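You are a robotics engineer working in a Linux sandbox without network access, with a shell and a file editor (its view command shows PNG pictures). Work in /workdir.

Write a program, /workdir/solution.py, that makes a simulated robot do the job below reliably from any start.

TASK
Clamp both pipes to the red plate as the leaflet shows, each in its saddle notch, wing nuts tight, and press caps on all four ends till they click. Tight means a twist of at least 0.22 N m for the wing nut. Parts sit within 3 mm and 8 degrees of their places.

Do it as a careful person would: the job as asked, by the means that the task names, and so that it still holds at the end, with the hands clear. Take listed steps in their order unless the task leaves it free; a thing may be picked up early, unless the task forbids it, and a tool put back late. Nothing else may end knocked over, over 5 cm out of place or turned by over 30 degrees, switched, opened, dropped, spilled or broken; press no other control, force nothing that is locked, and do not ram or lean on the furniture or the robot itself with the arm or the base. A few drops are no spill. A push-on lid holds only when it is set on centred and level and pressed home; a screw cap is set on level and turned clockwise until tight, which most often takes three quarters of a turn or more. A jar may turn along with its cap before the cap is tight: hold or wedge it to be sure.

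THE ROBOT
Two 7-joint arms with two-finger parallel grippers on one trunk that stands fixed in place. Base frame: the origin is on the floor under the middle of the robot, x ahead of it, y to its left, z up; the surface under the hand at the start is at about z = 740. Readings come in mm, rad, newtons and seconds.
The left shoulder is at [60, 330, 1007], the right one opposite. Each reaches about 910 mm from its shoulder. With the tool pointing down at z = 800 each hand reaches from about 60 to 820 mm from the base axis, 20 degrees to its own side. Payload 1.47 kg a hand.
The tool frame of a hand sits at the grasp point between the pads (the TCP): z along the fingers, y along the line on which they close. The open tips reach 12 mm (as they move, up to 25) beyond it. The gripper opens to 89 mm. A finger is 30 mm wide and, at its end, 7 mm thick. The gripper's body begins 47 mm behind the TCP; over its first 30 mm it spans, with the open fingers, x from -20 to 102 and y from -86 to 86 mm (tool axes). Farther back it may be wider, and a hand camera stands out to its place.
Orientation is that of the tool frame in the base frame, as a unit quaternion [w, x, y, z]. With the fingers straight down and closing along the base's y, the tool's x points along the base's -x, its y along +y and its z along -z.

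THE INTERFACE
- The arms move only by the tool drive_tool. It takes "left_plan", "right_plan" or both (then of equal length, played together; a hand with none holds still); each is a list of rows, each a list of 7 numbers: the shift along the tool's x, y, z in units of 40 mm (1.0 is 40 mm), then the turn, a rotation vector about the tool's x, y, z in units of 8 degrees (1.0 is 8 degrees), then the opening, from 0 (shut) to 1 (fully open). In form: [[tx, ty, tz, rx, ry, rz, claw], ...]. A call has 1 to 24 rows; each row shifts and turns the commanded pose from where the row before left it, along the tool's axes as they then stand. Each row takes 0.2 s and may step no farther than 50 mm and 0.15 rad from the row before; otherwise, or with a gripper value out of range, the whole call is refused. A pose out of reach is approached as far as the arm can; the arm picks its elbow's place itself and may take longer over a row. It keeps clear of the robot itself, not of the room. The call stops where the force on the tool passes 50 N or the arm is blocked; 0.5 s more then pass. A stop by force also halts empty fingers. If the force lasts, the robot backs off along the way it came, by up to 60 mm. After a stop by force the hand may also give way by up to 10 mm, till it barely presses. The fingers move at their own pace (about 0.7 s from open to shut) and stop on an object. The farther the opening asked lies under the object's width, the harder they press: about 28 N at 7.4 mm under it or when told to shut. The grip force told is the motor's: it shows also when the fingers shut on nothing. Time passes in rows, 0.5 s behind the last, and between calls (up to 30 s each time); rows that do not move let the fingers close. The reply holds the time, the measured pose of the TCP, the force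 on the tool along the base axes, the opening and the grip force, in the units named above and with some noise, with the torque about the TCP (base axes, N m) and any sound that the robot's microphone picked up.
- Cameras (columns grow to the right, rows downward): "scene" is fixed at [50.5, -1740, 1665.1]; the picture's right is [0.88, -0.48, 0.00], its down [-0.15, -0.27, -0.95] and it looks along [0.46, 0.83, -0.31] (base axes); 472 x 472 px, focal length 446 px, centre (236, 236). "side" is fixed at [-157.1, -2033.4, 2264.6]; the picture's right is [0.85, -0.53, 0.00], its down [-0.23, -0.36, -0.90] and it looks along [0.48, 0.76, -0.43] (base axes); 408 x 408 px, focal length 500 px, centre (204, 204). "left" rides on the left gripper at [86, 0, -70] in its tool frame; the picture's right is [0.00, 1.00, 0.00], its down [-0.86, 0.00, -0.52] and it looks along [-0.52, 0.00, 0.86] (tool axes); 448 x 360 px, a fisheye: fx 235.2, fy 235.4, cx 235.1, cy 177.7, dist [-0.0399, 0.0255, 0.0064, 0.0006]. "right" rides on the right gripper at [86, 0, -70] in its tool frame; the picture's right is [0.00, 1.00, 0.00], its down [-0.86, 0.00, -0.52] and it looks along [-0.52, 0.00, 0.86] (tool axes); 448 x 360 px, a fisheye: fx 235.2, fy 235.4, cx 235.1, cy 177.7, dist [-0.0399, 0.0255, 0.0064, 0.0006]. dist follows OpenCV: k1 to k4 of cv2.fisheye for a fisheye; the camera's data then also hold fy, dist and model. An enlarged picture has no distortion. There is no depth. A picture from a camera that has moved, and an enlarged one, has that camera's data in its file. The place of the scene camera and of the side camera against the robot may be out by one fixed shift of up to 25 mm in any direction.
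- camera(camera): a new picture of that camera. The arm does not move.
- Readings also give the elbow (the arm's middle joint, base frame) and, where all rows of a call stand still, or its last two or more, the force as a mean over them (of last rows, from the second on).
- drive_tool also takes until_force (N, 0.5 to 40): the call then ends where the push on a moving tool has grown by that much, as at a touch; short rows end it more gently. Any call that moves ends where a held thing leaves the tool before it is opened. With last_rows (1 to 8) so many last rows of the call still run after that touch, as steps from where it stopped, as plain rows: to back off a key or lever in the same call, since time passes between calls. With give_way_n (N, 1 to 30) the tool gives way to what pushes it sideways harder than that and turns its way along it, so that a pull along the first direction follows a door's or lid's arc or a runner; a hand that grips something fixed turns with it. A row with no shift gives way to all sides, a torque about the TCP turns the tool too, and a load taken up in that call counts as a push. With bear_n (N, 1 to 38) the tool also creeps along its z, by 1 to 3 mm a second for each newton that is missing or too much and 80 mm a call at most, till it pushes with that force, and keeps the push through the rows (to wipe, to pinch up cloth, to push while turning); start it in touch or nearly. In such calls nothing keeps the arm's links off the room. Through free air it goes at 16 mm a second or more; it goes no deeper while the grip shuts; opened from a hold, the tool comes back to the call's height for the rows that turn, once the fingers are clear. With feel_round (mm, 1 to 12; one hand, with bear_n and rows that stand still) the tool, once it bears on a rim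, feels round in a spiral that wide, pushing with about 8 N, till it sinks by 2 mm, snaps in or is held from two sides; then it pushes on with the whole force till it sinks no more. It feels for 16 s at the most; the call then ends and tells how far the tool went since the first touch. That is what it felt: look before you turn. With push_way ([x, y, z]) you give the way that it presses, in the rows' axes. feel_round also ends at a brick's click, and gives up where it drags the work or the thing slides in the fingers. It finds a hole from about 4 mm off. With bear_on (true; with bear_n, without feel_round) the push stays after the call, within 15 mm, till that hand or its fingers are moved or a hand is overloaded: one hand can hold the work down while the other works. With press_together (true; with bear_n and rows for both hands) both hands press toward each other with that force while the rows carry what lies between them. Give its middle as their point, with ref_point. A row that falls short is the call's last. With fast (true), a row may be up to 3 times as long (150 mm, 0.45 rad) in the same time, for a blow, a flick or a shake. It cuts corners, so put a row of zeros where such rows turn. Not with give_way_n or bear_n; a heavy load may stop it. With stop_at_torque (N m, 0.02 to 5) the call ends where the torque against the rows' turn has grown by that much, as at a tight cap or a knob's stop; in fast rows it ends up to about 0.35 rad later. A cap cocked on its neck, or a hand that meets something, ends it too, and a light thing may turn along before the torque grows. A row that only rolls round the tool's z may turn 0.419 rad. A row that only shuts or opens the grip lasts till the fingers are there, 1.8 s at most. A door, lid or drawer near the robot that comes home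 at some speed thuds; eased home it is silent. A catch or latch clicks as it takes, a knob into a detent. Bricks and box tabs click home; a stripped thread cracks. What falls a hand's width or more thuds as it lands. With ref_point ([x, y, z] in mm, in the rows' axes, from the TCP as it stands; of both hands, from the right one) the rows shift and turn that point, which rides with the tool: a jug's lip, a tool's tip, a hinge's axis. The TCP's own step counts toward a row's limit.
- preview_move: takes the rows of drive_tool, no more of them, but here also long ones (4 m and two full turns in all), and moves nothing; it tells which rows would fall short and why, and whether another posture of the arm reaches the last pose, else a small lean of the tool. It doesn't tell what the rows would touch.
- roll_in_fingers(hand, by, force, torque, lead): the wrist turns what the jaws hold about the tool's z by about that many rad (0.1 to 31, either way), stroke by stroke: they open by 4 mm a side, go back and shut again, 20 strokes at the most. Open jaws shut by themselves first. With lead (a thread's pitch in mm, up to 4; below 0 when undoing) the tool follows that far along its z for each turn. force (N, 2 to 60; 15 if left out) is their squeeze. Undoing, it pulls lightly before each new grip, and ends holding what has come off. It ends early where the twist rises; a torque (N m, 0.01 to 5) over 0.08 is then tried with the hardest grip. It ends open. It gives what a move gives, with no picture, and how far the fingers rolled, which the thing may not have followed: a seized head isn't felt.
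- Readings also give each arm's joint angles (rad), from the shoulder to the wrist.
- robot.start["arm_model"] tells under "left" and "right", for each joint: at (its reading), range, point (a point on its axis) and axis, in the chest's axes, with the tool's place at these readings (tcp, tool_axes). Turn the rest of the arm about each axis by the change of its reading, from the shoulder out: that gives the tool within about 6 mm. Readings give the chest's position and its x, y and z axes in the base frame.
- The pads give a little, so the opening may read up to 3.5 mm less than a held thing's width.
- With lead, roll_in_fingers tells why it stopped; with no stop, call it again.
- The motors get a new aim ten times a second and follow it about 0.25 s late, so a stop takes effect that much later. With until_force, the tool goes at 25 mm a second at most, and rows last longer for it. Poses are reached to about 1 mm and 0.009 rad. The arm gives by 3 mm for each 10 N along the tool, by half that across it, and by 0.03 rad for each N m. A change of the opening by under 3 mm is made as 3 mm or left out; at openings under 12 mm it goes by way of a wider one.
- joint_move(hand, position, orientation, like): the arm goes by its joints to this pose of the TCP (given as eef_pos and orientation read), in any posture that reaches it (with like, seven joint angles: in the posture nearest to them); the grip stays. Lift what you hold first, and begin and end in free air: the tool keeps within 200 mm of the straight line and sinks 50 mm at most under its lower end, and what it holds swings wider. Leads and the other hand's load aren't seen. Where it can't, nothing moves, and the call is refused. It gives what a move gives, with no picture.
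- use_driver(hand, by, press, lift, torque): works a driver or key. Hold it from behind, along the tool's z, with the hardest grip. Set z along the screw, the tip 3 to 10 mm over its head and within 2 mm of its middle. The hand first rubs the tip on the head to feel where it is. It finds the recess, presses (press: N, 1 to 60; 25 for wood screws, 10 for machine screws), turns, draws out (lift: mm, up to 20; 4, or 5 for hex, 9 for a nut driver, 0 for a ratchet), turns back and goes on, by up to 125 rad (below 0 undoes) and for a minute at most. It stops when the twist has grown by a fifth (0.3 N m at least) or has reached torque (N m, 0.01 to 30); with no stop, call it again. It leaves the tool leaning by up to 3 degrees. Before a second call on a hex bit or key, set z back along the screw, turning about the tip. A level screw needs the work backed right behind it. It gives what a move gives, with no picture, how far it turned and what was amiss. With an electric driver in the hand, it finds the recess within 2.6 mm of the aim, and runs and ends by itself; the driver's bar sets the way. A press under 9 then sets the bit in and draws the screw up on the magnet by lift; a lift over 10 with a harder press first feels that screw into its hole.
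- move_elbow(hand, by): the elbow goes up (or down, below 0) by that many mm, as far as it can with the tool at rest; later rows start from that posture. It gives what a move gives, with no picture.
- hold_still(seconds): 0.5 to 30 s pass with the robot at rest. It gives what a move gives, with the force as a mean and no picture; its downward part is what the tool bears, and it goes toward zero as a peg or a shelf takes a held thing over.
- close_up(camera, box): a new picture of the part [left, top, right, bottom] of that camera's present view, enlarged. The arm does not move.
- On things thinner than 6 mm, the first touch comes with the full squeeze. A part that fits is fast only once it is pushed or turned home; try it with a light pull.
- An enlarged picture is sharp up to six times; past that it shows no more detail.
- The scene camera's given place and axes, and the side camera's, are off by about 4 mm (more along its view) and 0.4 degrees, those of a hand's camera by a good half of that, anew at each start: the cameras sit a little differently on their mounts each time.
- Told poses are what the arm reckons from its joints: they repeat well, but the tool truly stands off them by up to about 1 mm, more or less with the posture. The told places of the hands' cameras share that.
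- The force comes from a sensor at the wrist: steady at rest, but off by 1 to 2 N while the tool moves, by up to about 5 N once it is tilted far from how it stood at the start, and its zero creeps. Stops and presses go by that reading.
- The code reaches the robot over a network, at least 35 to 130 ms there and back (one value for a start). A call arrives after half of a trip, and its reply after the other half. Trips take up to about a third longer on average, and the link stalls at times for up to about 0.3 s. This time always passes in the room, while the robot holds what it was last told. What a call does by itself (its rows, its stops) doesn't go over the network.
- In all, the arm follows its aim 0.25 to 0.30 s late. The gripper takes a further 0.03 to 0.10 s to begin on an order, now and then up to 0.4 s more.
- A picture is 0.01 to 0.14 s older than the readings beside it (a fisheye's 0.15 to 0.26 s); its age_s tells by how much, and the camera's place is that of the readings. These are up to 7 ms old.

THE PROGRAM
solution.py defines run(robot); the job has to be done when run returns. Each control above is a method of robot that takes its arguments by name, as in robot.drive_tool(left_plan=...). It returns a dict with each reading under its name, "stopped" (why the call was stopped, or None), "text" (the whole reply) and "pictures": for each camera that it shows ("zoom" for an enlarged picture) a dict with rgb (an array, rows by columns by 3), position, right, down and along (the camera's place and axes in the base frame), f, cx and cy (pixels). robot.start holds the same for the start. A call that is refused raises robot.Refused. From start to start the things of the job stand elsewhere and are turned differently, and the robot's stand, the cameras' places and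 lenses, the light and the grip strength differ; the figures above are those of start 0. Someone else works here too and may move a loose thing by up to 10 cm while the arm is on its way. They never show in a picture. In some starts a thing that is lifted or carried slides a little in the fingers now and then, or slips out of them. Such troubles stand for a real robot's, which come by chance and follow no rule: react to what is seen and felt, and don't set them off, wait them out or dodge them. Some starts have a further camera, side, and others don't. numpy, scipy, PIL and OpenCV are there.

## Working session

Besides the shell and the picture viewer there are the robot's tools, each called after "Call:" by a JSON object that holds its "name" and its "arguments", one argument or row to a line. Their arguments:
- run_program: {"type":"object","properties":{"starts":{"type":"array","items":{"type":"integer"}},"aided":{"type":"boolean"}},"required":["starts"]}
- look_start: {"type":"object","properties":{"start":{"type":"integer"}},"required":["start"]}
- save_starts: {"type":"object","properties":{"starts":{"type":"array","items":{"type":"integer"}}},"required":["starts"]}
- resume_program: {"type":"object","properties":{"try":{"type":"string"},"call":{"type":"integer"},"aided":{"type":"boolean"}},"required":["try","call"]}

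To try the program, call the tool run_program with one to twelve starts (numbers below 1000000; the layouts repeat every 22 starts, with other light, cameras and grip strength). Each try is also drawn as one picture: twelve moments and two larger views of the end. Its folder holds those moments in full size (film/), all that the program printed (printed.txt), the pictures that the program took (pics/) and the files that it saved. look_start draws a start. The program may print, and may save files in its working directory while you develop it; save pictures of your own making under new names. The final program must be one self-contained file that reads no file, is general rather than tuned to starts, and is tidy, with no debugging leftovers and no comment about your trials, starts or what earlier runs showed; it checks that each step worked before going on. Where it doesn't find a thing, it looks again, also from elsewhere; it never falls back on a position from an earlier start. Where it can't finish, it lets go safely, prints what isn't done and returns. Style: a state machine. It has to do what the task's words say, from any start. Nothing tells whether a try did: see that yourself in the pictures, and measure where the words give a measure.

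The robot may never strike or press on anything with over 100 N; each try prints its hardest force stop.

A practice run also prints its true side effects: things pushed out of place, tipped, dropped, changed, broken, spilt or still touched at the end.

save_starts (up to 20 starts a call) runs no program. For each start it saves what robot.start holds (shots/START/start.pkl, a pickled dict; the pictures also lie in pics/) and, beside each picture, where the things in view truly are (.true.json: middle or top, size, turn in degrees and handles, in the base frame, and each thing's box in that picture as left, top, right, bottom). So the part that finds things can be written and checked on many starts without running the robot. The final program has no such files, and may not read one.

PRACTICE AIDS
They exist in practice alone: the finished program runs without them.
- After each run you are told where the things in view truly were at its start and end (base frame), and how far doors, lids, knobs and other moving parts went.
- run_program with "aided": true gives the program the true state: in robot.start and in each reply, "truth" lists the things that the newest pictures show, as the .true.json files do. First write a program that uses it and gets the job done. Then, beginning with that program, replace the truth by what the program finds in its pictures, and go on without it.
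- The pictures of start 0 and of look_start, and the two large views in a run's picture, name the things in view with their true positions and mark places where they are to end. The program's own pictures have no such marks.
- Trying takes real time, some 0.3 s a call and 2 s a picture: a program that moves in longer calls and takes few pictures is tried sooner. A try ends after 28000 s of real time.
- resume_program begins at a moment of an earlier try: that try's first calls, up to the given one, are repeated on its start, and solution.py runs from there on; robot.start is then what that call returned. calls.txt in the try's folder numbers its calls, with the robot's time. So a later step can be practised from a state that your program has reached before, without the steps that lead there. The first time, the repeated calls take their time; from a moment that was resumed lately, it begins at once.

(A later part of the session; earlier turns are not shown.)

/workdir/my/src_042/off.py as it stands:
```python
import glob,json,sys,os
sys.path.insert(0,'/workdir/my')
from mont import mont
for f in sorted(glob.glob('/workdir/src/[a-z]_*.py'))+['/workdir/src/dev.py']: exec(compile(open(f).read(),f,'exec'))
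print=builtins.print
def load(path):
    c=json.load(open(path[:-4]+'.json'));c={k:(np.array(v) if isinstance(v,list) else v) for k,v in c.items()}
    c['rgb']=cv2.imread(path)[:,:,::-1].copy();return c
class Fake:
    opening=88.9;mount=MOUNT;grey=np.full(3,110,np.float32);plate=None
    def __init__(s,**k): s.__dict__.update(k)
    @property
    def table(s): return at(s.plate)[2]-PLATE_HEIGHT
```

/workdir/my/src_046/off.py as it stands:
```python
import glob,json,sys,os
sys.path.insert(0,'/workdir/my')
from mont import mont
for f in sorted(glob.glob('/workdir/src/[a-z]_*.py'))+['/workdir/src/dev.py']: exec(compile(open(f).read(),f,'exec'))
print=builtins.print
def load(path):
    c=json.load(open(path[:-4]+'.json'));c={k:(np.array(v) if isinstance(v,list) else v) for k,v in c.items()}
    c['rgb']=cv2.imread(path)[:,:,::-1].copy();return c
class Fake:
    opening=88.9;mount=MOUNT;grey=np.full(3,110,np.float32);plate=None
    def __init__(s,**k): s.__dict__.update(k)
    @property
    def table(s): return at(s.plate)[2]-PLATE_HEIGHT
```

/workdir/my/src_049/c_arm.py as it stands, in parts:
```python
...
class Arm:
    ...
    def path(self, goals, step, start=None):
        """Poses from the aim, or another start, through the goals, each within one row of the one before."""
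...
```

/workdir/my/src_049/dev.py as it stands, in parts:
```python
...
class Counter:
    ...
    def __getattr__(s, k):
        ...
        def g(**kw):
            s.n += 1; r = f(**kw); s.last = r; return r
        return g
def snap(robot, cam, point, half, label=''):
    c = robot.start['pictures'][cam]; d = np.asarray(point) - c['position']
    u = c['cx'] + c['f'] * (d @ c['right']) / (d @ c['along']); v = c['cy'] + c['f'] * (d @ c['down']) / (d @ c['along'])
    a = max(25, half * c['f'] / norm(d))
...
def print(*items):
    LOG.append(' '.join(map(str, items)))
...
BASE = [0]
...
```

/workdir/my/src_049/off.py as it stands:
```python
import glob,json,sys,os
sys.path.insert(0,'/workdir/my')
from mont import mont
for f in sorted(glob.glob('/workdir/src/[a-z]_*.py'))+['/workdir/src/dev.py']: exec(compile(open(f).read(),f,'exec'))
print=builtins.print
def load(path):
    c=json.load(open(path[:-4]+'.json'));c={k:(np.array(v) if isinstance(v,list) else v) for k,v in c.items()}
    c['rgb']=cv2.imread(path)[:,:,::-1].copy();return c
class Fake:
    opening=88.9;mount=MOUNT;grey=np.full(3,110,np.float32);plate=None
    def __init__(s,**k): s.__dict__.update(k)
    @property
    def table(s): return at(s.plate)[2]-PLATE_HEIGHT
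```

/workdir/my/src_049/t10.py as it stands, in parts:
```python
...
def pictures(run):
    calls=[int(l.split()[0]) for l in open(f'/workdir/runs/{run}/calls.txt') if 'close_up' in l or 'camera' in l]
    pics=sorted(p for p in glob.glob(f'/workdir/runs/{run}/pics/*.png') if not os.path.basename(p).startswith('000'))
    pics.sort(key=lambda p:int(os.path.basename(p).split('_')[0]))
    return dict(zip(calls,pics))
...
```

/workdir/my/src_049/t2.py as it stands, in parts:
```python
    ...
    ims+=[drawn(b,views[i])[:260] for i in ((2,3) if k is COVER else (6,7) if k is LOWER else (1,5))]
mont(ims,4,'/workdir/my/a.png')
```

```bash
cd /workdir; cmp solution.py my/solution_049.py && echo same; cat my/tw.py; python3 my/tw.py 049 2>&1 | head -40; ls runs/049_start232; head -c 1200 runs/049_start232/calls.txt; grep -n -i "force" runs/049_start232/calls.txt | grep -v until_force | head
```

```text
same
import re,glob,sys
for d in sorted(sum([glob.glob(f'/workdir/runs/{r}_start*') for r in sys.argv[1:]],[])):
    L=open(d+'/log.txt').read().split('\n'); out=[]; g=[]
    for l in L:
        if re.match(r"\[.*\] (tighten|loosen)",l): out.append([l.split()[-1][0].upper()])
        m=re.match(r"    (-?0\.\d+) (\d+\.\d+)$",l)
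        if m and out: out[-1].append(m[1][1:] if m[1][0]=='0' else m[1]); w=m[2]
        m=re.match(r"    green (\S+)",l)
        if m: g.append(m[1])
    print(d[-8:], ' | '.join(' '.join(o) for o in out), ' green', *g)
Traceback (most recent call last):
  File "/workdir/my/tw.py", line 3, in <module>
    L=open(d+'/log.txt').read().split('\n'); out=[]; g=[]
      ~~~~^^^^^^^^^^^^^^
FileNotFoundError: [Errno 2] No such file or directory: '/workdir/runs/049_start232/log.txt'
calls.txt
film
film.png
pics
printed.txt
solution.py
1 3.2 s joint_move
2 6.5 s joint_move
3 9.4 s drive_tool
4 10.5 s hold_still
5 10.6 s camera
6 14.4 s drive_tool
7 14.5 s close_up
8 17.8 s drive_tool
9 17.9 s close_up
10 21.4 s drive_tool
11 21.5 s close_up
12 24.8 s drive_tool
13 24.9 s close_up
14 30.2 s drive_tool
15 31.2 s drive_tool
16 32.4 s hold_still
17 32.5 s close_up
18 33.7 s drive_tool
19 34.8 s hold_still
20 35.0 s close_up
21 38.6 s drive_tool
22 39.7 s hold_still
23 41.4 s drive_tool
24 42.5 s hold_still
25 44.8 s drive_tool
26 45.9 s hold_still
27 47.8 s drive_tool
28 51.0 s drive_tool
29 52.1 s joint_move
30 55.0 s drive_tool
31 55.1 s camera
32 58.9 s drive_tool
33 59.0 s close_up
34 62.2 s drive_tool
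35 62.3 s close_up
36 65.8 s drive_tool
37 65.9 s close_up
38 69.2 s drive_tool
39 69.3 s close_up
40 74.6 s drive_tool
41 75.9 s drive_tool
42 77.0 s hold_still
43 77.1 s close_up
44 78.4 s drive_tool
45 79.5 s hold_still
46 79.6 s close_up
47 83.3 s drive_tool
48 85.0 s drive_tool
49 87.6 s drive_tool
50 88.7 s hold_still
51 90.5 s drive_tool
52 95.8 s drive_tool
53 95.9 s camera
54 96.3 s preview_move
55 101.7 s drive_tool
56 102.6 s drive_tool
57 102.7 s camera
58 104.1 s preview_move
59 106.6 s drive_tool
60 1
```

```bash
cd /workdir; for d in runs/049_start*; do echo "$d: $(cat $d/printed.txt | cut -c1-150 | tr '\n' '|')"; done; cat my/f.sh
```

```text
runs/049_start232: take: the fingers closed to 12 mm and do not hold the wing nut|
runs/049_start233: 
runs/049_start234: 
runs/049_start235: 
runs/049_start236: 
runs/049_start237: 
runs/049_start238: 
runs/049_start239: 
runs/049_start240: take: the upper saddle no longer lies as it was seen|
runs/049_start241: 
runs/049_start242: start_nut: the right arm was stopped: stopped in row 8 (right hand): the held thing left the tool; the commanded pose is now the measured one|
runs/049_start243: 
#!/bin/bash
# f.sh run before after
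grep -vE "^    (shove|zero|final|touch|hexagon|mouth|enter|joints)" /workdir/runs/$1/log.txt | cut -c1-190 | grep -B$2 -A$3 -E "^([a-z_]+:|EXC)"; echo ======
```

```bash
cd /workdir; grep -v "drive_tool$\|close_up$\|camera$\|hold_still$\|preview_move$\|joint_move$" runs/049_start232/calls.txt | cut -c1-200 | grep -v "torque\|touch\|grown" | head -20; echo; awk '{$1="";$2="";$3="";print}' runs/049_start232/calls.txt | cut -c1-90 | sed 's/[0-9]\+/N/g' | sort | uniq -c | sort -rn | head -20; ls runs/049_start232/film; cat src/x5.py
```

```text
    488    drive_tool
    106    close_up
     61    preview_move
     46    hold_still
     29    camera
     13    joint_move
00_0s.png
01_45s.png
02_89s.png
03_131s.png
04_183s.png
05_259s.png
06_401s.png
07_551s.png
08_719s.png
09_844s.png
10_987s.png
11_1153s.png
@guarded
def run(robot):
    drive(robot, stop=lambda job, state: job.troubles >= 4)
```

```bash
cd /workdir/src; sed -n 90,170p dev.py | cut -c1-220
```

```text
            p, n = silhouette(v, sh, inv(v.pose) @ part.pose)
            for q in v.project(carry(part.pose, p)): cv2.circle(im, tuple(np.round(q).astype(int)), 1, COL[part.kind.name], -1)
    for q in v.project(bench.leaflet[::7]): cv2.circle(im, tuple(np.round(q).astype(int)), 0, (0, 128, 255), -1)
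    return im

import traceback, builtins
LOG = []
def print(*items):
    LOG.append(' '.join(map(str, items)))
def summary():
    open('log.txt', 'w').write('\n'.join(LOG) + '\n')
    lines = [l[:110] for l in LOG if l[:1] not in ' [']
    builtins.print('\n'.join(lines if len(lines) < 9 else lines[:4] + ['...'] + lines[-4:]))
def guarded(body):
    def run(robot):
        robot = Counter(robot)
        try: body(robot)
        except Exception as e:
            tb = traceback.extract_tb(e.__traceback__); print('EXC', type(e).__name__, str(e)[:200], [f'{f.name}:{f.lineno}' for f in tb[-4:]])
        finally: flush(**FLUSH); summary()
    return run
FLUSH = {}

def dev_note(*items):
    out = []; mats = [i for i in items if isinstance(i, np.ndarray) and i.shape == (4, 4)]
    for i in items:
        if isinstance(i, np.ndarray) and i.shape == (4, 4):
            if i is mats[0]: out.append(f'd {at(i) - at(mats[1])} r {rotvec(i @ inv(mats[1])) / DEG}' if len(mats) > 1 else show(i))
        elif isinstance(i, float): out.append(f'{i:.2f}')
        else: out.append(str(i))
    print('   ', ' '.join(out))
def dev_trace(e):
    if not isinstance(e, Trouble):
        print('EXC', type(e).__name__, [f'{f.name}:{f.lineno}' for f in traceback.extract_tb(e.__traceback__)[-5:]])
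def drive(robot, job=None, state='set_up', stop=lambda job, state: False):
    job = job or Job(robot); k = 0
    while state != 'end' and not stop(job, state):
        if state in ('choose', 'search', 'recover'):
            dump((job, state), f'job{robot.n + BASE[0]:04d}.pkl', robot)
        if state not in ('choose', 'inspect', 'check', 'screw', 'next_step'):
            extra = ''
            if state in ('take', 'drag'): extra = f"{job.part.kind.name} {at(job.part.pose).round()} tilt {tilt(job.part.pose) / DEG:.0f} {[(h.arm.name[0], int(h.grip.width), h.slack, round(float(h.cost), 1)) for h in jo
            print(f'[{robot.n + BASE[0]} t{len(TILES)}] {state} {extra}')
        if state == 'check' and job.part.kind in PIPES: print('    joints', job.arm.reading('joint angles'))
        t0 = time.process_time(); was = state
        state = job.advance(state)
        if time.process_time() - t0 > 25: print('    cpu', was, round(time.process_time() - t0))
        if was == 'survey': print('    counts', [len(job.bench.parts(k)) for k in KINDS])
    dump((job, state), f'job{robot.n + BASE[0]:04d}.pkl', robot)
    print('STOP', robot.n + BASE[0], state, 'steps left', len(job.steps), 'skipped', len(job.skipped))
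    return job
BASE = [0]
def resumed(robot, run, call):
    BASE[0] = call
    job, state = restore(f'/workdir/runs/{run}/job{call:04d}.pkl', robot)
    for arm in job.bench.arms:
        arm.reply = robot.start
        if gap(arm.aim, arm.measured())[0] > 1: print('resumed off by', arm.name, gap(arm.aim, arm.measured())[0]); arm.aim = arm.measured()
    return job, state
```

```bash
cd /workdir/src; python3 - <<'E'
s=open('dev.py').read()
s=s.replace("""            s.n += 1; r = f(**kw); s.last = r; return r
""","""            s.n += 1; r = f(**kw); s.last = r
            if isinstance(r, dict) and r.get('stopped') and not any(w in r['stopped'] for w in ('grown', 'grew', 'touch', 'torque', 'twist')):
                print('    STOPPED', s.n + BASE[0], k, r['stopped'][:140], r['left_eef_pos'], r['right_eef_pos'], r['left_contact_force'], r['right_contact_force'])
            return r
""")
open('dev.py','w').write(s)
E
bash ../my/mk.sh x5.py
```

```text
(no output)
```

Call:
{"name": "run_program", "arguments": {
  "starts": [232,244,245,246,247,248,249,250,251,252,253,254]
}}

```text
start 232: the program ran to its end; ended at 1140 s after 727 calls; force stops 0; side effects: none; picture: runs/050_start232/film.png
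truly, at the start (base frame, mm): 
truly, at the end (base frame, mm): clamp half middle [511.0, -85.0, 777.0], turned 90.0 degrees; clamp half middle [511.0, 85.0, 777.0], turned 90.0 degrees; short pipe middle [504.0, 0.0, 784.0], turned -90.0 degrees; long pipe middle [524.0, 0.0, 784.0], turned -90.0 degrees; clamp half middle [510.0, -85.0, 791.0], turned 90.0 degrees; clamp half middle [509.0, 85.0, 791.0], turned 90.0 degrees; cover plate middle [510.0, 85.0, 800.0], turned 90.0 degrees; cover plate middle [510.0, -85.0, 800.0], turned 90.0 degrees; wing nut middle [510.0, 85.0, 812.0], turned -147.0 degrees; wing nut middle [510.0, -85.0, 812.0], turned -171.0 degrees; pipe cap middle [420.0, 105.0, 784.0], turned -90.0 degrees; pipe cap middle [420.0, 65.0, 783.0], turned -90.0 degrees; pipe cap middle [421.0, -65.0, 783.0], turned -90.0 degrees; pipe cap middle [421.0, -105.0, 784.0], turned -90.0 degrees; parts board middle [387.0, -277.0, 748.0], turned -80.0 degrees; leaflet middle [870.0, -24.0, 873.0], turned -86.0 degrees
take: the wing nut no longer lies as it was seen
STOP 727 end steps left 0 skipped 0

start 244: the program ran to its end; ended at 1237 s after 805 calls; force stops 0; side effects: none; picture: runs/050_start244/film.png
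truly, at the start (base frame, mm): 
truly, at the end (base frame, mm): clamp half middle [511.0, -185.0, 777.0], turned 90.0 degrees; clamp half middle [510.0, -15.0, 777.0], turned 90.0 degrees; short pipe middle [504.0, -100.0, 784.0], turned -90.0 degrees; long pipe middle [525.0, -100.0, 784.0], turned -90.0 degrees; clamp half middle [511.0, -185.0, 791.0], turned -90.0 degrees; clamp half middle [511.0, -15.0, 791.0], turned 90.0 degrees; cover plate middle [511.0, -184.0, 800.0], turned -90.0 degrees; cover plate middle [510.0, -15.0, 800.0], turned -90.0 degrees; wing nut middle [510.0, -185.0, 812.0], turned -3.0 degrees; wing nut middle [510.0, -15.0, 812.0], turned -161.0 degrees; pipe cap middle [421.0, 5.0, 784.0], turned -90.0 degrees; pipe cap middle [421.0, -34.0, 783.0], turned -90.0 degrees; pipe cap middle [420.0, -164.0, 783.0], turned -90.0 degrees; pipe cap middle [421.0, -205.0, 784.0], turned -90.0 degrees; parts board middle [393.0, -342.0, 748.0], turned -107.0 degrees; leaflet middle [859.0, 6.0, 873.0], turned -84.0 degrees
take: the right arm was stopped: stopped in row 5 (right hand): the held thing left the tool; the commanded po
STOP 805 end steps left 0 skipped 0

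start 245: the program ran to its end; ended at 1074 s after 703 calls; force stops 0; side effects: none; picture: runs/050_start245/film.png
truly, at the start (base frame, mm): 
truly, at the end (base frame, mm): clamp half middle [510.0, -85.0, 777.0], turned 90.0 degrees; clamp half middle [510.0, 85.0, 777.0], turned -90.0 degrees; short pipe middle [504.0, 0.0, 784.0], turned -90.0 degrees; long pipe middle [524.0, 0.0, 784.0], turned -90.0 degrees; clamp half middle [510.0, -85.0, 791.0], turned 90.0 degrees; clamp half middle [509.0, 85.0, 791.0], turned 90.0 degrees; cover plate middle [511.0, 85.0, 800.0], turned 90.0 degrees; cover plate middle [511.0, -85.0, 800.0], turned 90.0 degrees; wing nut middle [510.0, 85.0, 812.0], turned 120.0 degrees; wing nut middle [510.0, -85.0, 812.0], turned -167.0 degrees; pipe cap middle [420.0, 105.0, 784.0], turned -90.0 degrees; pipe cap middle [421.0, 66.0, 783.0], turned -90.0 degrees; pipe cap middle [420.0, -64.0, 783.0], turned -90.0 degrees; pipe cap middle [421.0, -105.0, 784.0], turned -90.0 degrees; parts board middle [414.0, -341.0, 748.0], turned -73.0 degrees; leaflet middle [854.0, 91.0, 873.0], turned -90.0 degrees
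take: the upper saddle no longer lies as it was seen
STOP 703 end steps left 0 skipped 0

start 246: the program ran to its end; ended at 1296 s after 808 calls; force stops 0; side effects: none; picture: runs/050_start246/film.png
truly, at the start (base frame, mm): 
truly, at the end (base frame, mm): clamp half middle [610.0, -135.0, 777.0], turned 89.0 degrees; clamp half middle [611.0, 35.0, 777.0], turned -91.0 degrees; short pipe middle [604.0, -49.0, 784.0], turned -91.0 degrees; long pipe middle [624.0, -50.0, 784.0], turned -90.0 degrees; clamp half middle [610.0, -135.0, 791.0], turned -91.0 degrees; clamp half middle [610.0, 35.0, 791.0], turned 89.0 degrees; cover plate middle [610.0, 36.0, 800.0], turned -91.0 degrees; cover plate middle [611.0, -135.0, 800.0], turned -91.0 degrees; wing nut middle [610.0, 35.0, 812.0], turned 124.0 degrees; wing nut middle [610.0, -135.0, 812.0], turned 178.0 degrees; pipe cap middle [520.0, 55.0, 784.0], turned -90.0 degrees; pipe cap middle [522.0, 17.0, 783.0], turned -91.0 degrees; pipe cap middle [519.0, -113.0, 783.0], turned -91.0 degrees; pipe cap middle [520.0, -155.0, 784.0], turned -90.0 degrees; parts board middle [506.0, -338.0, 748.0], turned -94.0 degrees; leaflet middle [960.0, -163.0, 873.0], turned -87.0 degrees
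set_down: the left arm was stopped: stopped in row 14 (left hand): the held thing left the tool; the commanded
STOP 808 end steps left 0 skipped 0

start 247: the program ran to its end; ended at 1148 s after 752 calls; force stops 0; side effects: none; picture: runs/050_start247/film.png
truly, at the start (base frame, mm): 
truly, at the end (base frame, mm): clamp half middle [561.0, -35.0, 777.0], turned -91.0 degrees; clamp half middle [561.0, 135.0, 777.0], turned 89.0 degrees; short pipe middle [554.0, 50.0, 784.0], turned -91.0 degrees; long pipe middle [574.0, 50.0, 784.0], turned -90.0 degrees; clamp half middle [560.0, -35.0, 791.0], turned -90.0 degrees; clamp half middle [560.0, 135.0, 791.0], turned 90.0 degrees; cover plate middle [561.0, 135.0, 800.0], turned 90.0 degrees; cover plate middle [560.0, -35.0, 800.0], turned -90.0 degrees; wing nut middle [560.0, 135.0, 812.0], turned 128.0 degrees; wing nut middle [560.0, -35.0, 812.0], turned 125.0 degrees; pipe cap middle [471.0, 155.0, 784.0], turned -90.0 degrees; pipe cap middle [471.0, 116.0, 783.0], turned -91.0 degrees; pipe cap middle [470.0, -14.0, 783.0], turned -91.0 degrees; pipe cap middle [470.0, -55.0, 784.0], turned -90.0 degrees; parts board middle [458.0, -260.0, 748.0], turned -101.0 degrees; leaflet middle [866.0, 66.0, 873.0], turned -89.0 degrees
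take: the lower saddle no longer lies as it was seen
STOP 752 end steps left 0 skipped 0

start 248: the program ran to its end; ended at 1171 s after 756 calls; force stops 0; side effects: none; picture: runs/050_start248/film.png
truly, at the start (base frame, mm): 
truly, at the end (base frame, mm): clamp half middle [561.0, -65.0, 777.0], turned 91.0 degrees; clamp half middle [561.0, -235.0, 777.0], turned -90.0 degrees; short pipe middle [554.0, -150.0, 784.0], turned -89.0 degrees; long pipe middle [575.0, -150.0, 784.0], turned -90.0 degrees; clamp half middle [561.0, -235.0, 791.0], turned -90.0 degrees; clamp half middle [561.0, -65.0, 791.0], turned -90.0 degrees; cover plate middle [561.0, -65.0, 800.0], turned 90.0 degrees; cover plate middle [561.0, -235.0, 800.0], turned 90.0 degrees; wing nut middle [560.0, -65.0, 812.0], turned -179.0 degrees; wing nut middle [560.0, -235.0, 812.0], turned 172.0 degrees; pipe cap middle [471.0, -45.0, 784.0], turned -90.0 degrees; pipe cap middle [470.0, -86.0, 783.0], turned -89.0 degrees; pipe cap middle [471.0, -216.0, 783.0], turned -89.0 degrees; pipe cap middle [471.0, -255.0, 784.0], turned -90.0 degrees; parts board middle [435.0, -447.0, 748.0], turned -85.0 degrees; leaflet middle [901.0, -224.0, 873.0], turned -96.0 degrees
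take: the right arm was stopped: stopped in row 5 (right hand): the held thing left the tool; the commanded po
STOP 756 end steps left 0 skipped 0

start 249: the program ran to its end; ended at 1273 s after 818 calls; force stops 0; side effects: none; picture: runs/050_start249/film.png
truly, at the start (base frame, mm): 
truly, at the end (base frame, mm): clamp half middle [560.0, 35.0, 777.0], turned 89.0 degrees; clamp half middle [561.0, -135.0, 777.0], turned 89.0 degrees; short pipe middle [554.0, -50.0, 784.0], turned -90.0 degrees; long pipe middle [574.0, -50.0, 784.0], turned -90.0 degrees; clamp half middle [561.0, -135.0, 791.0], turned -90.0 degrees; clamp half middle [561.0, 35.0, 791.0], turned 90.0 degrees; cover plate middle [561.0, -135.0, 800.0], turned -90.0 degrees; cover plate middle [560.0, 36.0, 800.0], turned 90.0 degrees; wing nut middle [560.0, 35.0, 812.0], turned 120.0 degrees; wing nut middle [560.0, -135.0, 812.0], turned 179.0 degrees; pipe cap middle [469.0, 54.0, 784.0], turned -90.0 degrees; pipe cap middle [471.0, 15.0, 783.0], turned -90.0 degrees; pipe cap middle [470.0, -115.0, 783.0], turned -90.0 degrees; pipe cap middle [470.0, -156.0, 784.0], turned -90.0 degrees; parts board middle [467.0, -266.0, 748.0], turned -96.0 degrees; leaflet middle [875.0, -109.0, 873.0], turned -87.0 degrees
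take: the outer pipe no longer lies as it was seen
slip_on: the right arm was stopped: stopped in row 22 (right hand): the held thing left the tool; the commande
STOP 818 end steps left 0 skipped 0

start 250: the program ran to its end; ended at 1136 s after 724 calls; force stops 0; side effects: none; picture: runs/050_start250/film.png
truly, at the start (base frame, mm): 
truly, at the end (base frame, mm): clamp half middle [511.0, -135.0, 777.0], turned 90.0 degrees; clamp half middle [510.0, 35.0, 777.0], turned -90.0 degrees; short pipe middle [504.0, -50.0, 784.0], turned -90.0 degrees; long pipe middle [524.0, -50.0, 784.0], turned -90.0 degrees; clamp half middle [510.0, -135.0, 791.0], turned 90.0 degrees; clamp half middle [511.0, 35.0, 791.0], turned -90.0 degrees; cover plate middle [510.0, 35.0, 800.0], turned 90.0 degrees; cover plate middle [510.0, -135.0, 800.0], turned -90.0 degrees; wing nut middle [510.0, 35.0, 812.0], turned 120.0 degrees; wing nut middle [510.0, -135.0, 812.0], turned -178.0 degrees; pipe cap middle [420.0, 55.0, 784.0], turned -90.0 degrees; pipe cap middle [420.0, 15.0, 783.0], turned -90.0 degrees; pipe cap middle [421.0, -115.0, 783.0], turned -90.0 degrees; pipe cap middle [421.0, -155.0, 784.0], turned -90.0 degrees; parts board middle [396.0, -329.0, 748.0], turned -98.0 degrees; leaflet middle [866.0, -69.0, 873.0], turned -94.0 degrees
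take: the inner pipe no longer lies as it was seen
STOP 724 end steps left 0 skipped 0

start 251: the program ran to its end; ended at 1097 s after 716 calls; force stops 0; side effects: none; picture: runs/050_start251/film.png
truly, at the start (base frame, mm): 
truly, at the end (base frame, mm): clamp half middle [560.0, -35.0, 777.0], turned 90.0 degrees; clamp half middle [560.0, 135.0, 777.0], turned 89.0 degrees; short pipe middle [554.0, 50.0, 784.0], turned -90.0 degrees; long pipe middle [574.0, 50.0, 784.0], turned -90.0 degrees; clamp half middle [561.0, -35.0, 791.0], turned 90.0 degrees; clamp half middle [561.0, 135.0, 791.0], turned -90.0 degrees; cover plate middle [560.0, 135.0, 800.0], turned 90.0 degrees; cover plate middle [561.0, -35.0, 800.0], turned -90.0 degrees; wing nut middle [560.0, -35.0, 812.0], turned -172.0 degrees; wing nut middle [560.0, 135.0, 812.0], turned 126.0 degrees; pipe cap middle [470.0, 155.0, 784.0], turned -90.0 degrees; pipe cap middle [471.0, 116.0, 783.0], turned -90.0 degrees; pipe cap middle [470.0, -14.0, 783.0], turned -90.0 degrees; pipe cap middle [471.0, -55.0, 784.0], turned -90.0 degrees; parts board middle [452.0, -227.0, 748.0], turned -80.0 degrees; leaflet middle [916.0, 166.0, 873.0], turned -85.0 degrees
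STOP 716 end steps left 0 skipped 0

start 252: the program ran to its end; ended at 1201 s after 806 calls; force stops 0; side effects: none; picture: runs/050_start252/film.png
truly, at the start (base frame, mm): 
truly, at the end (base frame, mm): clamp half middle [560.0, 35.0, 777.0], turned 91.0 degrees; clamp half middle [560.0, -135.0, 777.0], turned 90.0 degrees; short pipe middle [554.0, -50.0, 784.0], turned -90.0 degrees; long pipe middle [574.0, -50.0, 784.0], turned -90.0 degrees; clamp half middle [560.0, -135.0, 791.0], turned 90.0 degrees; clamp half middle [560.0, 35.0, 791.0], turned 90.0 degrees; cover plate middle [560.0, 36.0, 800.0], turned -90.0 degrees; cover plate middle [561.0, -135.0, 800.0], turned -90.0 degrees; wing nut middle [560.0, -135.0, 812.0], turned -72.0 degrees; wing nut middle [560.0, 35.0, 812.0], turned -59.0 degrees; pipe cap middle [470.0, 55.0, 784.0], turned -90.0 degrees; pipe cap middle [471.0, 15.0, 783.0], turned -90.0 degrees; pipe cap middle [471.0, -115.0, 783.0], turned -90.0 degrees; pipe cap middle [471.0, -155.0, 784.0], turned -90.0 degrees; parts board middle [432.0, -367.0, 748.0], turned -91.0 degrees; leaflet middle [923.0, -81.0, 873.0], turned -90.0 degrees
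lay_pipe: the right arm was stopped: stopped in row 11 (right hand): the held thing left the tool; the command
STOP 806 end steps left 0 skipped 0

start 253: the program ran to its end; ended at 1147 s after 739 calls; force stops 0; side effects: none; picture: runs/050_start253/film.png
truly, at the start (base frame, mm): 
truly, at the end (base frame, mm): clamp half middle [510.0, -84.0, 777.0], turned -90.0 degrees; clamp half middle [511.0, 86.0, 777.0], turned 90.0 degrees; short pipe middle [504.0, 1.0, 784.0], turned -90.0 degrees; long pipe middle [524.0, 0.0, 784.0], turned -90.0 degrees; clamp half middle [510.0, -85.0, 791.0], turned 90.0 degrees; clamp half middle [510.0, 85.0, 791.0], turned 90.0 degrees; cover plate middle [509.0, 85.0, 800.0], turned 90.0 degrees; cover plate middle [511.0, -85.0, 800.0], turned 90.0 degrees; wing nut middle [510.0, 85.0, 812.0], turned 119.0 degrees; wing nut middle [510.0, -85.0, 812.0], turned 174.0 degrees; pipe cap middle [421.0, 106.0, 784.0], turned -90.0 degrees; pipe cap middle [421.0, 66.0, 783.0], turned -90.0 degrees; pipe cap middle [420.0, -64.0, 783.0], turned -90.0 degrees; pipe cap middle [420.0, -104.0, 784.0], turned -90.0 degrees; parts board middle [405.0, -259.0, 748.0], turned -88.0 degrees; leaflet middle [833.0, 27.0, 873.0], turned -79.0 degrees
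STOP 739 end steps left 0 skipped 0

start 254: the program ran to its end; ended at 1077 s after 708 calls; force stops 0; side effects: none; picture: runs/050_start254/film.png
truly, at the start (base frame, mm): 
truly, at the end (base frame, mm): clamp half middle [510.0, -86.0, 777.0], turned 89.0 degrees; clamp half middle [510.0, 85.0, 777.0], turned -90.0 degrees; short pipe middle [504.0, 0.0, 784.0], turned -90.0 degrees; long pipe middle [524.0, 0.0, 784.0], turned -90.0 degrees; clamp half middle [510.0, -86.0, 791.0], turned 90.0 degrees; clamp half middle [510.0, 85.0, 791.0], turned 90.0 degrees; cover plate middle [511.0, 84.0, 800.0], turned 90.0 degrees; cover plate middle [511.0, -85.0, 800.0], turned 90.0 degrees; wing nut middle [510.0, 85.0, 812.0], turned -148.0 degrees; wing nut middle [510.0, -85.0, 812.0], turned -173.0 degrees; pipe cap middle [420.0, 104.0, 784.0], turned -90.0 degrees; pipe cap middle [421.0, 65.0, 783.0], turned -90.0 degrees; pipe cap middle [420.0, -65.0, 783.0], turned -90.0 degrees; pipe cap middle [421.0, -106.0, 784.0], turned -90.0 degrees; parts board middle [384.0, -283.0, 748.0], turned -79.0 degrees; leaflet middle [870.0, -24.0, 873.0], turned -86.0 degrees
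STOP 708 end steps left 0 skipped 0
```

```bash
cd /workdir; python3 my/tw.py 050; grep -c "snap\|click" runs/050_start*/log.txt | tr '\n' ' '; grep -h STOPPED runs/050_start*/log.txt | sed 's/[0-9.-]\+/N/g' | cut -c1-110 | sort | uniq -c; bash my/f.sh 050_start232 14 40 | grep -v STOPPED
```

```text
start232 T .34 .35 .38 .45 .48 .51 | T .28 .36 .35 .39 .43 .55  green 0.00 0.00
start244 T .30 .36 .36 .43 .39 .42 .50 .56 | T .26 .25 .34 .41 .39 .46 .60  green 0.00 0.00
start245 T .28 .38 .36 .42 .50 .50 .57 | T .28 .32 .36 .41 .51  green 0.00 0.00
start246 T .27 .35 .41 .43 .48 .51 | T .28 .29 .34 .38 .44 .49 .53  green 0.00 0.00
start247 T .32 .31 .37 .40 .47 .58 | T .23 .27 .38 .38 .43 .51  green 0.00 0.00
start248 T .32 .36 .38 .45 .52 | T .26 .27 .37 .41 .45 .52  green 0.00 0.00
start249 T .31 .40 .41 .44 .50 .58 | T .27 .28 .32 .35 .42 .50 .55  green 0.00 0.00 0.00
start250 T .33 .42 .42 .45 .54 | T .25 .28 .34 .44 .42 .44 .58  green 0.00 0.00
start251 T .30 .32 .39 .44 .47 .49 .59 | T .28 .29 .33 .37 .43 .48 .55  green 0.00 0.00
start252 T .29 .41 .46 .46 .54 | T .28 .30 .34 .38 .44 .46 .61  green 0.00 0.00
start253 T .29 .39 .43 .39 .46 .49 .60 | T .24 .32 .32 .36 .40 .45 .55  green 0.00 0.00
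start254 T .33 .39 .41 .39 .50 .55 | T .27 .30 .41 .37 .42 .48 .56  green 0.00 0.00
runs/050_start232/log.txt:4 runs/050_start244/log.txt:4 runs/050_start245/log.txt:3 runs/050_start246/log.txt:4 runs/050_start247/log.txt:4 runs/050_start248/log.txt:4 runs/050_start249/log.txt:4 runs/050_start250/log.txt:4 runs/050_start251/log.txt:4 runs/050_start252/log.txt:3 runs/050_start253/log.txt:4 runs/050_start254/log.txt:4       5     STOPPED N drive_tool stopped in row N (left hand): it sank and bears again, or is held from two sides; the
     77     STOPPED N drive_tool stopped in row N (left hand): the force on the tool changed by as much as was asked; 
      1     STOPPED N drive_tool stopped in row N (left hand): the held thing left the tool; the commanded pose is now
      4     STOPPED N drive_tool stopped in row N (right hand): it sank and bears again, or is held from two sides; th
    115     STOPPED N drive_tool stopped in row N (right hand): the force on the tool changed by as much as was asked;
      4     STOPPED N drive_tool stopped in row N (right hand): the held thing left the tool; the commanded pose is no
    stroke 2 6.62 0.97 d [ 0.42 -0.01 -0.53] r [0.   0.   0.15]
    stroke 11 0.90 0.98 d [ 0.26 -0.23 -0.56] r [ 0.    0.   -0.02]
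[383 t73] tighten 
    stroke 12 0.62 0.99 d [ 0.18 -0.02  0.94] r [ 0.    0.   -0.21]
    0.34 4.40
    0.35 4.40
    0.38 4.40
    0.45 4.40
    0.48 4.40
    0.51 4.40
    check wing nut d [ 0.73 -0.48  0.98] r [  0.     0.   123.12] 0.71
    inspect wing nut True 1.00 0.65
[404 t77] take wing nut [376.   7. 749.] tilt 92 [('l', 38, 14, 0.0)] > set_down [401.  -8. 744.] tilt 27
    again wing nut d [ 0.08 -0.    0.41] r [ 0.   -0.   -0.04] 0.00 1.00
take: the wing nut no longer lies as it was seen
[407 t79] recover 
[413 t79] search 
[415 t79] review 
    review cover plate d [ 0.19 -0.06 -0.03] r [0.   0.   1.11] 0.53
    inspect wing nut True 1.00 0.63
[425 t96] take wing nut [340. -44. 749.] tilt 92 [('l', 38, 14, 0.0)] > set_down [401.  -8. 744.] tilt 27
    again wing nut d [-0.08 -0.01 -0.39] r [-0.   -0.    0.17] 0.77 0.99
[431 t98] set_down 
    inspect wing nut True 0.87
[444 t99] take wing nut [400.  -9. 739.] tilt 0 [('r', 38, 14, 5.0)] > start_nut [510. -84. 815.] tilt 0
    again wing nut d [ 0.09 -0.15  1.06] r [0.  0.  0.2] 1.00 0.73
[450 t101] start_nut 
    held wing nut d [0.09 0.11 0.09] r [-0. -0.  0.] 1.00
    press ['head pan, tilt: [0.056, 0.939]', 'stopped in row 2 (right hand): it sank and bears again, or is held from two sides; the commanded pose is now the measured one']
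    stroke 1 7.41 1.00 d [0.18 0.19 1.17] r [-0.   -0.    0.27]
    stroke 2 6.22 0.99 d [-0.12 -0.27 -1.19] r [0.   0.   0.08]
    stroke 11 0.83 0.99 d [ 0.15 -0.04 -0.56] r [ 0.    0.   -0.03]
[524 t113] tighten 
    stroke 12 -0.07 1.00 d [-0.04 -0.31 -0.75] r [0.   0.   0.24]
    0.28 4.40
    0.36 4.40
    0.35 4.40
    0.39 4.40
    0.43 4.40
    0.55 4.40
    check wing nut d [0.4  0.11 0.01] r [ 0.   -0.   99.11] 0.96
    inspect cap True 1.00
[545 t116] take cap [ 381. -265.  759.] tilt 0 [('r', 21, 14, 1.4)] > start_cap [421. 106. 783.] tilt 0
    again cap d [ 0.03 -0.05 -0.89] r [ 0.   -0.    0.03] 1.00 1.00
[551 t118] start_cap 
    held cap d [0.02 0.02 0.02] r [-0.  0.  0.] 0.75
[573 t120] press_cap 
    check cap d [-0.57  0.4   1.03] r [-0.    0.    0.05] 0.84
    inspect cap True 1.00
[592 t122] take cap [ 389. -308.  759.] tilt 0 [('r', 21, 14, 1.6)] > start_cap [421.  66. 783.] tilt 0
    again cap d [-0.02  0.11 -0.25] r [ 0.   -0.   -0.02] 1.00 1.00
======
```

```bash
cd /workdir; grep -n joint_move runs/049_start232/calls.txt | tr '\n' ';'; echo; sed -n 392,470p runs/049_start232/calls.txt | tr '\n' ';'; cd src; python3 - <<'E'
exec(open('t10.py').read().split("if __name__")[0])
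P=pictures('049_start232')
for c in sorted(P):
    if 380<c<480:
        j=json.load(open(P[c][:-4]+'.json')); print(c,os.path.basename(P[c]),np.round(j['position']),np.round(j['along'],2))
E
```

```text
1:1 3.2 s joint_move;2:2 6.5 s joint_move;29:29 52.1 s joint_move;69:69 119.3 s joint_move;102:102 175.2 s joint_move;150:150 251.7 s joint_move;172:172 290.7 s joint_move;202:202 339.0 s joint_move;306:306 497.3 s joint_move;315:315 510.9 s joint_move;429:429 698.9 s joint_move;447:447 731.9 s joint_move;741:741 1148.7 s joint_move;
392 641.0 s drive_tool;393 642.7 s drive_tool;394 642.8 s close_up;395 645.1 s drive_tool;396 646.4 s drive_tool;397 647.5 s hold_still;398 648.8 s drive_tool;399 654.1 s drive_tool;400 655.8 s drive_tool;401 655.9 s close_up;402 658.2 s drive_tool;403 659.5 s drive_tool;404 660.6 s hold_still;405 661.9 s drive_tool;406 663.1 s drive_tool;407 669.3 s drive_tool;408 670.6 s drive_tool;409 670.7 s close_up;410 673.1 s drive_tool;411 674.4 s drive_tool;412 676.0 s drive_tool;413 677.1 s drive_tool;414 678.2 s drive_tool;415 679.2 s drive_tool;416 680.3 s drive_tool;417 681.4 s drive_tool;418 682.4 s drive_tool;419 683.7 s drive_tool;420 685.6 s drive_tool;421 685.7 s preview_move;422 690.2 s drive_tool;423 690.3 s close_up;424 690.5 s preview_move;425 692.5 s drive_tool;426 692.7 s close_up;427 694.3 s preview_move;428 697.8 s drive_tool;429 698.9 s joint_move;430 702.5 s drive_tool;431 702.6 s camera;432 703.2 s close_up;433 704.1 s preview_move;434 707.6 s drive_tool;435 707.7 s close_up;436 709.0 s drive_tool;437 711.1 s drive_tool;438 712.4 s drive_tool;439 714.0 s drive_tool;440 719.5 s drive_tool;441 721.1 s drive_tool;442 723.0 s drive_tool;443 724.1 s drive_tool;444 726.0 s drive_tool;445 726.1 s preview_move;446 730.0 s drive_tool;447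 731.9 s joint_move;448 735.7 s drive_tool;449 735.8 s camera;450 736.5 s close_up;451 737.1 s preview_move;452 739.2 s drive_tool;453 739.3 s close_up;454 740.7 s drive_tool;455 742.8 s drive_tool;456 743.8 s drive_tool;457 745.5 s drive_tool;458 751.0 s drive_tool;459 752.0 s drive_tool;460 752.2 s close_up;461 753.5 s drive_tool;462 756.0 s drive_tool;463 761.5 s drive_tool;464 764.4 s drive_tool;465 765.9 s drive_tool;466 766.0 s close_up;467 769.1 s drive_tool;468 770.4 s drive_tool;469 771.5 s hold_still;470 773.1 s drive_tool;388 434_zoom.png [518.  -1. 912.] [-0.05  0.51 -0.86]
394 440_zoom.png [518.  -2. 912.] [-0.05  0.51 -0.86]
401 448_zoom.png [519.  -2. 912.] [-0.05  0.51 -0.86]
409 456_zoom.png [559.  13. 911.] [-0.29  0.43 -0.86]
423 471_zoom.png [535.  86. 951.] [-0.52  0.   -0.86]
426 474_zoom.png [ 527.    1. 1030.] [-0.52  0.   -0.86]
431 479_left.png [403.  -0. 910.] [-0.52  0.   -0.85]
432 480_zoom.png [403.   0. 911.] [-0.52  0.   -0.85]
435 483_zoom.png [420. -89. 871.] [-0.22  0.47 -0.86]
449 498_right.png [426.  -7. 910.] [-0.52 -0.   -0.86]
450 499_zoom.png [426.  -7. 910.] [-0.52 -0.   -0.86]
453 502_zoom.png [486.  -8. 873.] [-0.52 -0.   -0.86]
460 509_zoom.png [434. -46. 926.] [ 0.46 -0.23 -0.86]
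466 516_zoom.png [ 500. -170.  907.] [ 0.06  0.51 -0.86]
473 523_zoom.png [596. -93. 916.] [-0.52  0.05 -0.85]
479 529_zoom.png [595. -93. 917.] [-0.51  0.06 -0.86]
```

```bash
cd /workdir; sed -n 285,345p runs/049_start232/calls.txt | tr '\n' ';'; cd src; python3 - <<'E'
exec(open('t10.py').read().split("if __name__")[0])
P=pictures('049_start232'); ims=[]
for c in sorted(P):
    if 290<c<345:
        j=json.load(open(P[c][:-4]+'.json')); print(c,os.path.basename(P[c]),np.round(j['position']),np.round(j['along'],2))
        im=cv2.resize(cv2.imread(P[c]),(330,330)); cv2.putText(im,str(c),(3,18),0,0.6,(0,255,255),2); ims.append(im)
while len(ims)%4: ims.append(ims[0]*0)
cv2.imwrite('/workdir/my/a.png',np.vstack([np.hstack(ims[k:k+4]) for k in range(0,len(ims),4)]))
E
```

```text
285 469.7 s drive_tool;286 471.4 s drive_tool;287 472.5 s drive_tool;288 474.4 s drive_tool;289 474.5 s preview_move;290 476.4 s drive_tool;291 476.5 s close_up;292 476.9 s preview_move;293 479.6 s drive_tool;294 479.7 s camera;295 480.4 s close_up;296 480.9 s preview_move;297 484.4 s drive_tool;298 484.5 s close_up;299 485.8 s drive_tool;300 487.9 s drive_tool;301 488.7 s drive_tool;302 489.8 s drive_tool;303 492.1 s drive_tool;304 492.2 s preview_move;305 495.5 s drive_tool;306 497.3 s joint_move;307 500.6 s drive_tool;308 500.7 s camera;309 501.6 s preview_move;310 503.8 s drive_tool;311 503.9 s close_up;312 505.1 s close_up;313 506.5 s preview_move;314 510.0 s drive_tool;315 510.9 s joint_move;316 515.8 s drive_tool;317 515.9 s camera;318 516.5 s close_up;319 516.9 s preview_move;320 521.5 s drive_tool;321 521.6 s close_up;322 523.0 s drive_tool;323 525.0 s drive_tool;324 526.2 s drive_tool;325 527.9 s drive_tool;326 531.0 s drive_tool;327 531.1 s close_up;328 532.4 s drive_tool;329 534.6 s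 drive_tool;330 539.4 s drive_tool;331 544.8 s drive_tool;332 547.7 s drive_tool;333 548.9 s drive_tool;334 549.1 s close_up;335 551.4 s drive_tool;336 552.6 s drive_tool;337 553.9 s drive_tool;338 556.2 s drive_tool;339 557.9 s drive_tool;340 558.0 s close_up;341 560.4 s drive_tool;342 561.7 s drive_tool;343 562.9 s drive_tool;344 565.2 s drive_tool;345 566.9 s drive_tool;291 332_zoom.png [534. -84. 951.] [-0.52 -0.   -0.86]
294 335_left.png [443. 163. 910.] [-0.52  0.   -0.85]
295 336_zoom.png [444. 163. 910.] [-0.52  0.   -0.85]
298 339_zoom.png [453.  86. 882.] [-0.21  0.48 -0.86]
308 350_left.png [ 508.  165. 1076.] [-0.52  0.   -0.86]
311 353_zoom.png [ 527.    2. 1030.] [-0.52 -0.   -0.85]
312 354_zoom.png [ 527.    2. 1030.] [-0.52 -0.   -0.85]
317 359_right.png [444. 165. 909.] [-0.52 -0.   -0.86]
318 360_zoom.png [444. 164. 909.] [-0.52 -0.   -0.86]
321 363_zoom.png [386. 242. 882.] [ 0.21 -0.47 -0.86]
327 370_zoom.png [427. 105. 934.] [ 0.5  -0.12 -0.86]
334 377_zoom.png [521.  -1. 913.] [-0.06  0.51 -0.86]
340 384_zoom.png [522.   0. 916.] [-0.08  0.51 -0.86]
```

View /workdir/my/a.png

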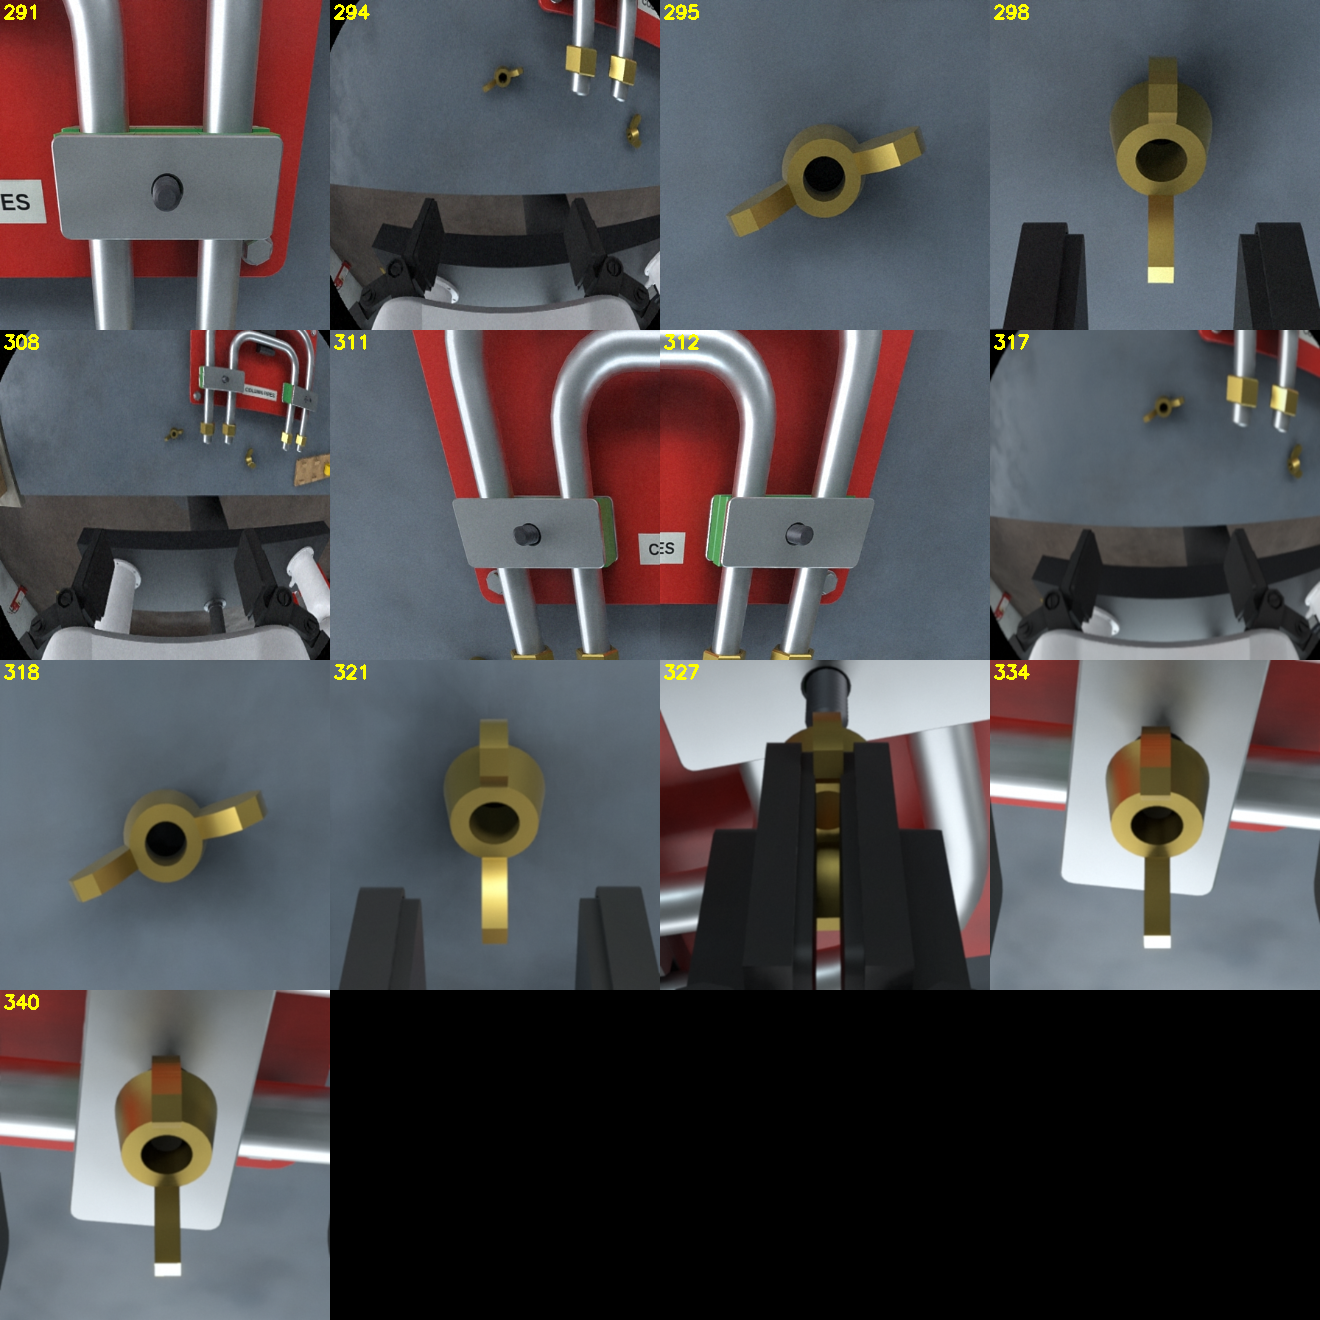

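```bash
cd /workdir/src; sed -n '/^class Nut/,/def variants/p' d_kinds.py; grep -n "^def tip_reach" -A8 *.py | head -30; grep -n "^def grasp" -A14 [a-c]_*.py; grep -h "take wing nut" -A1 ../runs/0[345]*/log.txt | grep -A1 "', 4, " | grep again | awk '{print $7,$8,$9}' | head -40; grep -h "take wing nut" ../runs/0[345]*/log.txt | grep -o "\[('.', [0-9]*" | cut -d, -f2 | sort | uniq -c
```

```text
class Nut(Kind):
    name = 'wing nut'
    shapes = [nut_shape()]
    colour = 'yellow'
    area = 420.0
    on_hub, on_wings = (shift(z=z) @ turn(y=slant * DEG) @ shift(z=-10) for z, slant in ((7.5, 92), (6.8, 122)))
    rests = [(on_hub, 2 * np.pi), (np.eye(4), np.pi)]
    pinches = [((0, 0, 15), (0, 1, 0), 38.6), ((0, 0, 4), (1, 0, 0), 16.4), ((0, 0, 5.6), (0, 0, 1), 15.6),
               ((0, 15, 19), (1, 0, 0), 4.4), ((0, -15, 19), (1, 0, 0), 4.4)]
    least_score = 0.45
    spacing = 16.0

    def variants(self, pose):
a_head.py:221:def tip_reach(opening):
a_head.py-222-    """How far the fingertips reach beyond the TCP."""
a_head.py-223-    return np.sqrt(55 ** 2 - (opening / 2 - 9) ** 2) - 30
a_head.py-224-
a_head.py-225-
a_head.py-226-def both_sides(boxes):
a_head.py-227-    boxes = np.array(boxes, float)
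a_head.py-228-    return np.r_[boxes, np.sort(boxes * (1, -1, 1), axis=1)]
a_head.py-229-
a_head.py:282:def grasp(point, yaw, width, depth, offset=0.0, lean=0.0, cost=0.0):
a_head.py-283-    """A grip from above on a point, with the fingertips that deep below it.
a_head.py-284-
a_head.py-285-    The point lies offset toward the camera from the pads' middle, and a lean lifts the camera.
a_head.py-286-    """
a_head.py-287-    x = offset - 13 * np.sin(lean)
a_head.py-288-    z = tip_reach(width) - (depth - (x + 15 * np.sign(lean)) * np.sin(lean)) / np.cos(lean)
a_head.py-289-    tool = upright(point, yaw) @ turn(y=lean) @ shift(-x, 0, -z)
a_head.py-290-    return Grip(tool, width, cost + abs(lean) / (8 * DEG))
-0.35] r [-0.
-0.08 0.5 ]
0.66] r [0.
-0.64] r [
0.39] r [
-0.12 0.57] r
-0.3 ] r
-0.16] r [
-0.26] r [-0.
-0.25] r [-0.
0.12] r [-0.
-0.12 0.65] r
-0.26 0.59] r
0.3 ] r
0.53] r [
0.13] r [
-0.21] r [-0.
-0.73] r [
0.79] r [-0.
-0.09 0.83] r
0.08] r [-0.
-1.68] r [-0.
      1  15
     21  20
      5  31
      6  36
      1  37
    304  38
     22  4
```

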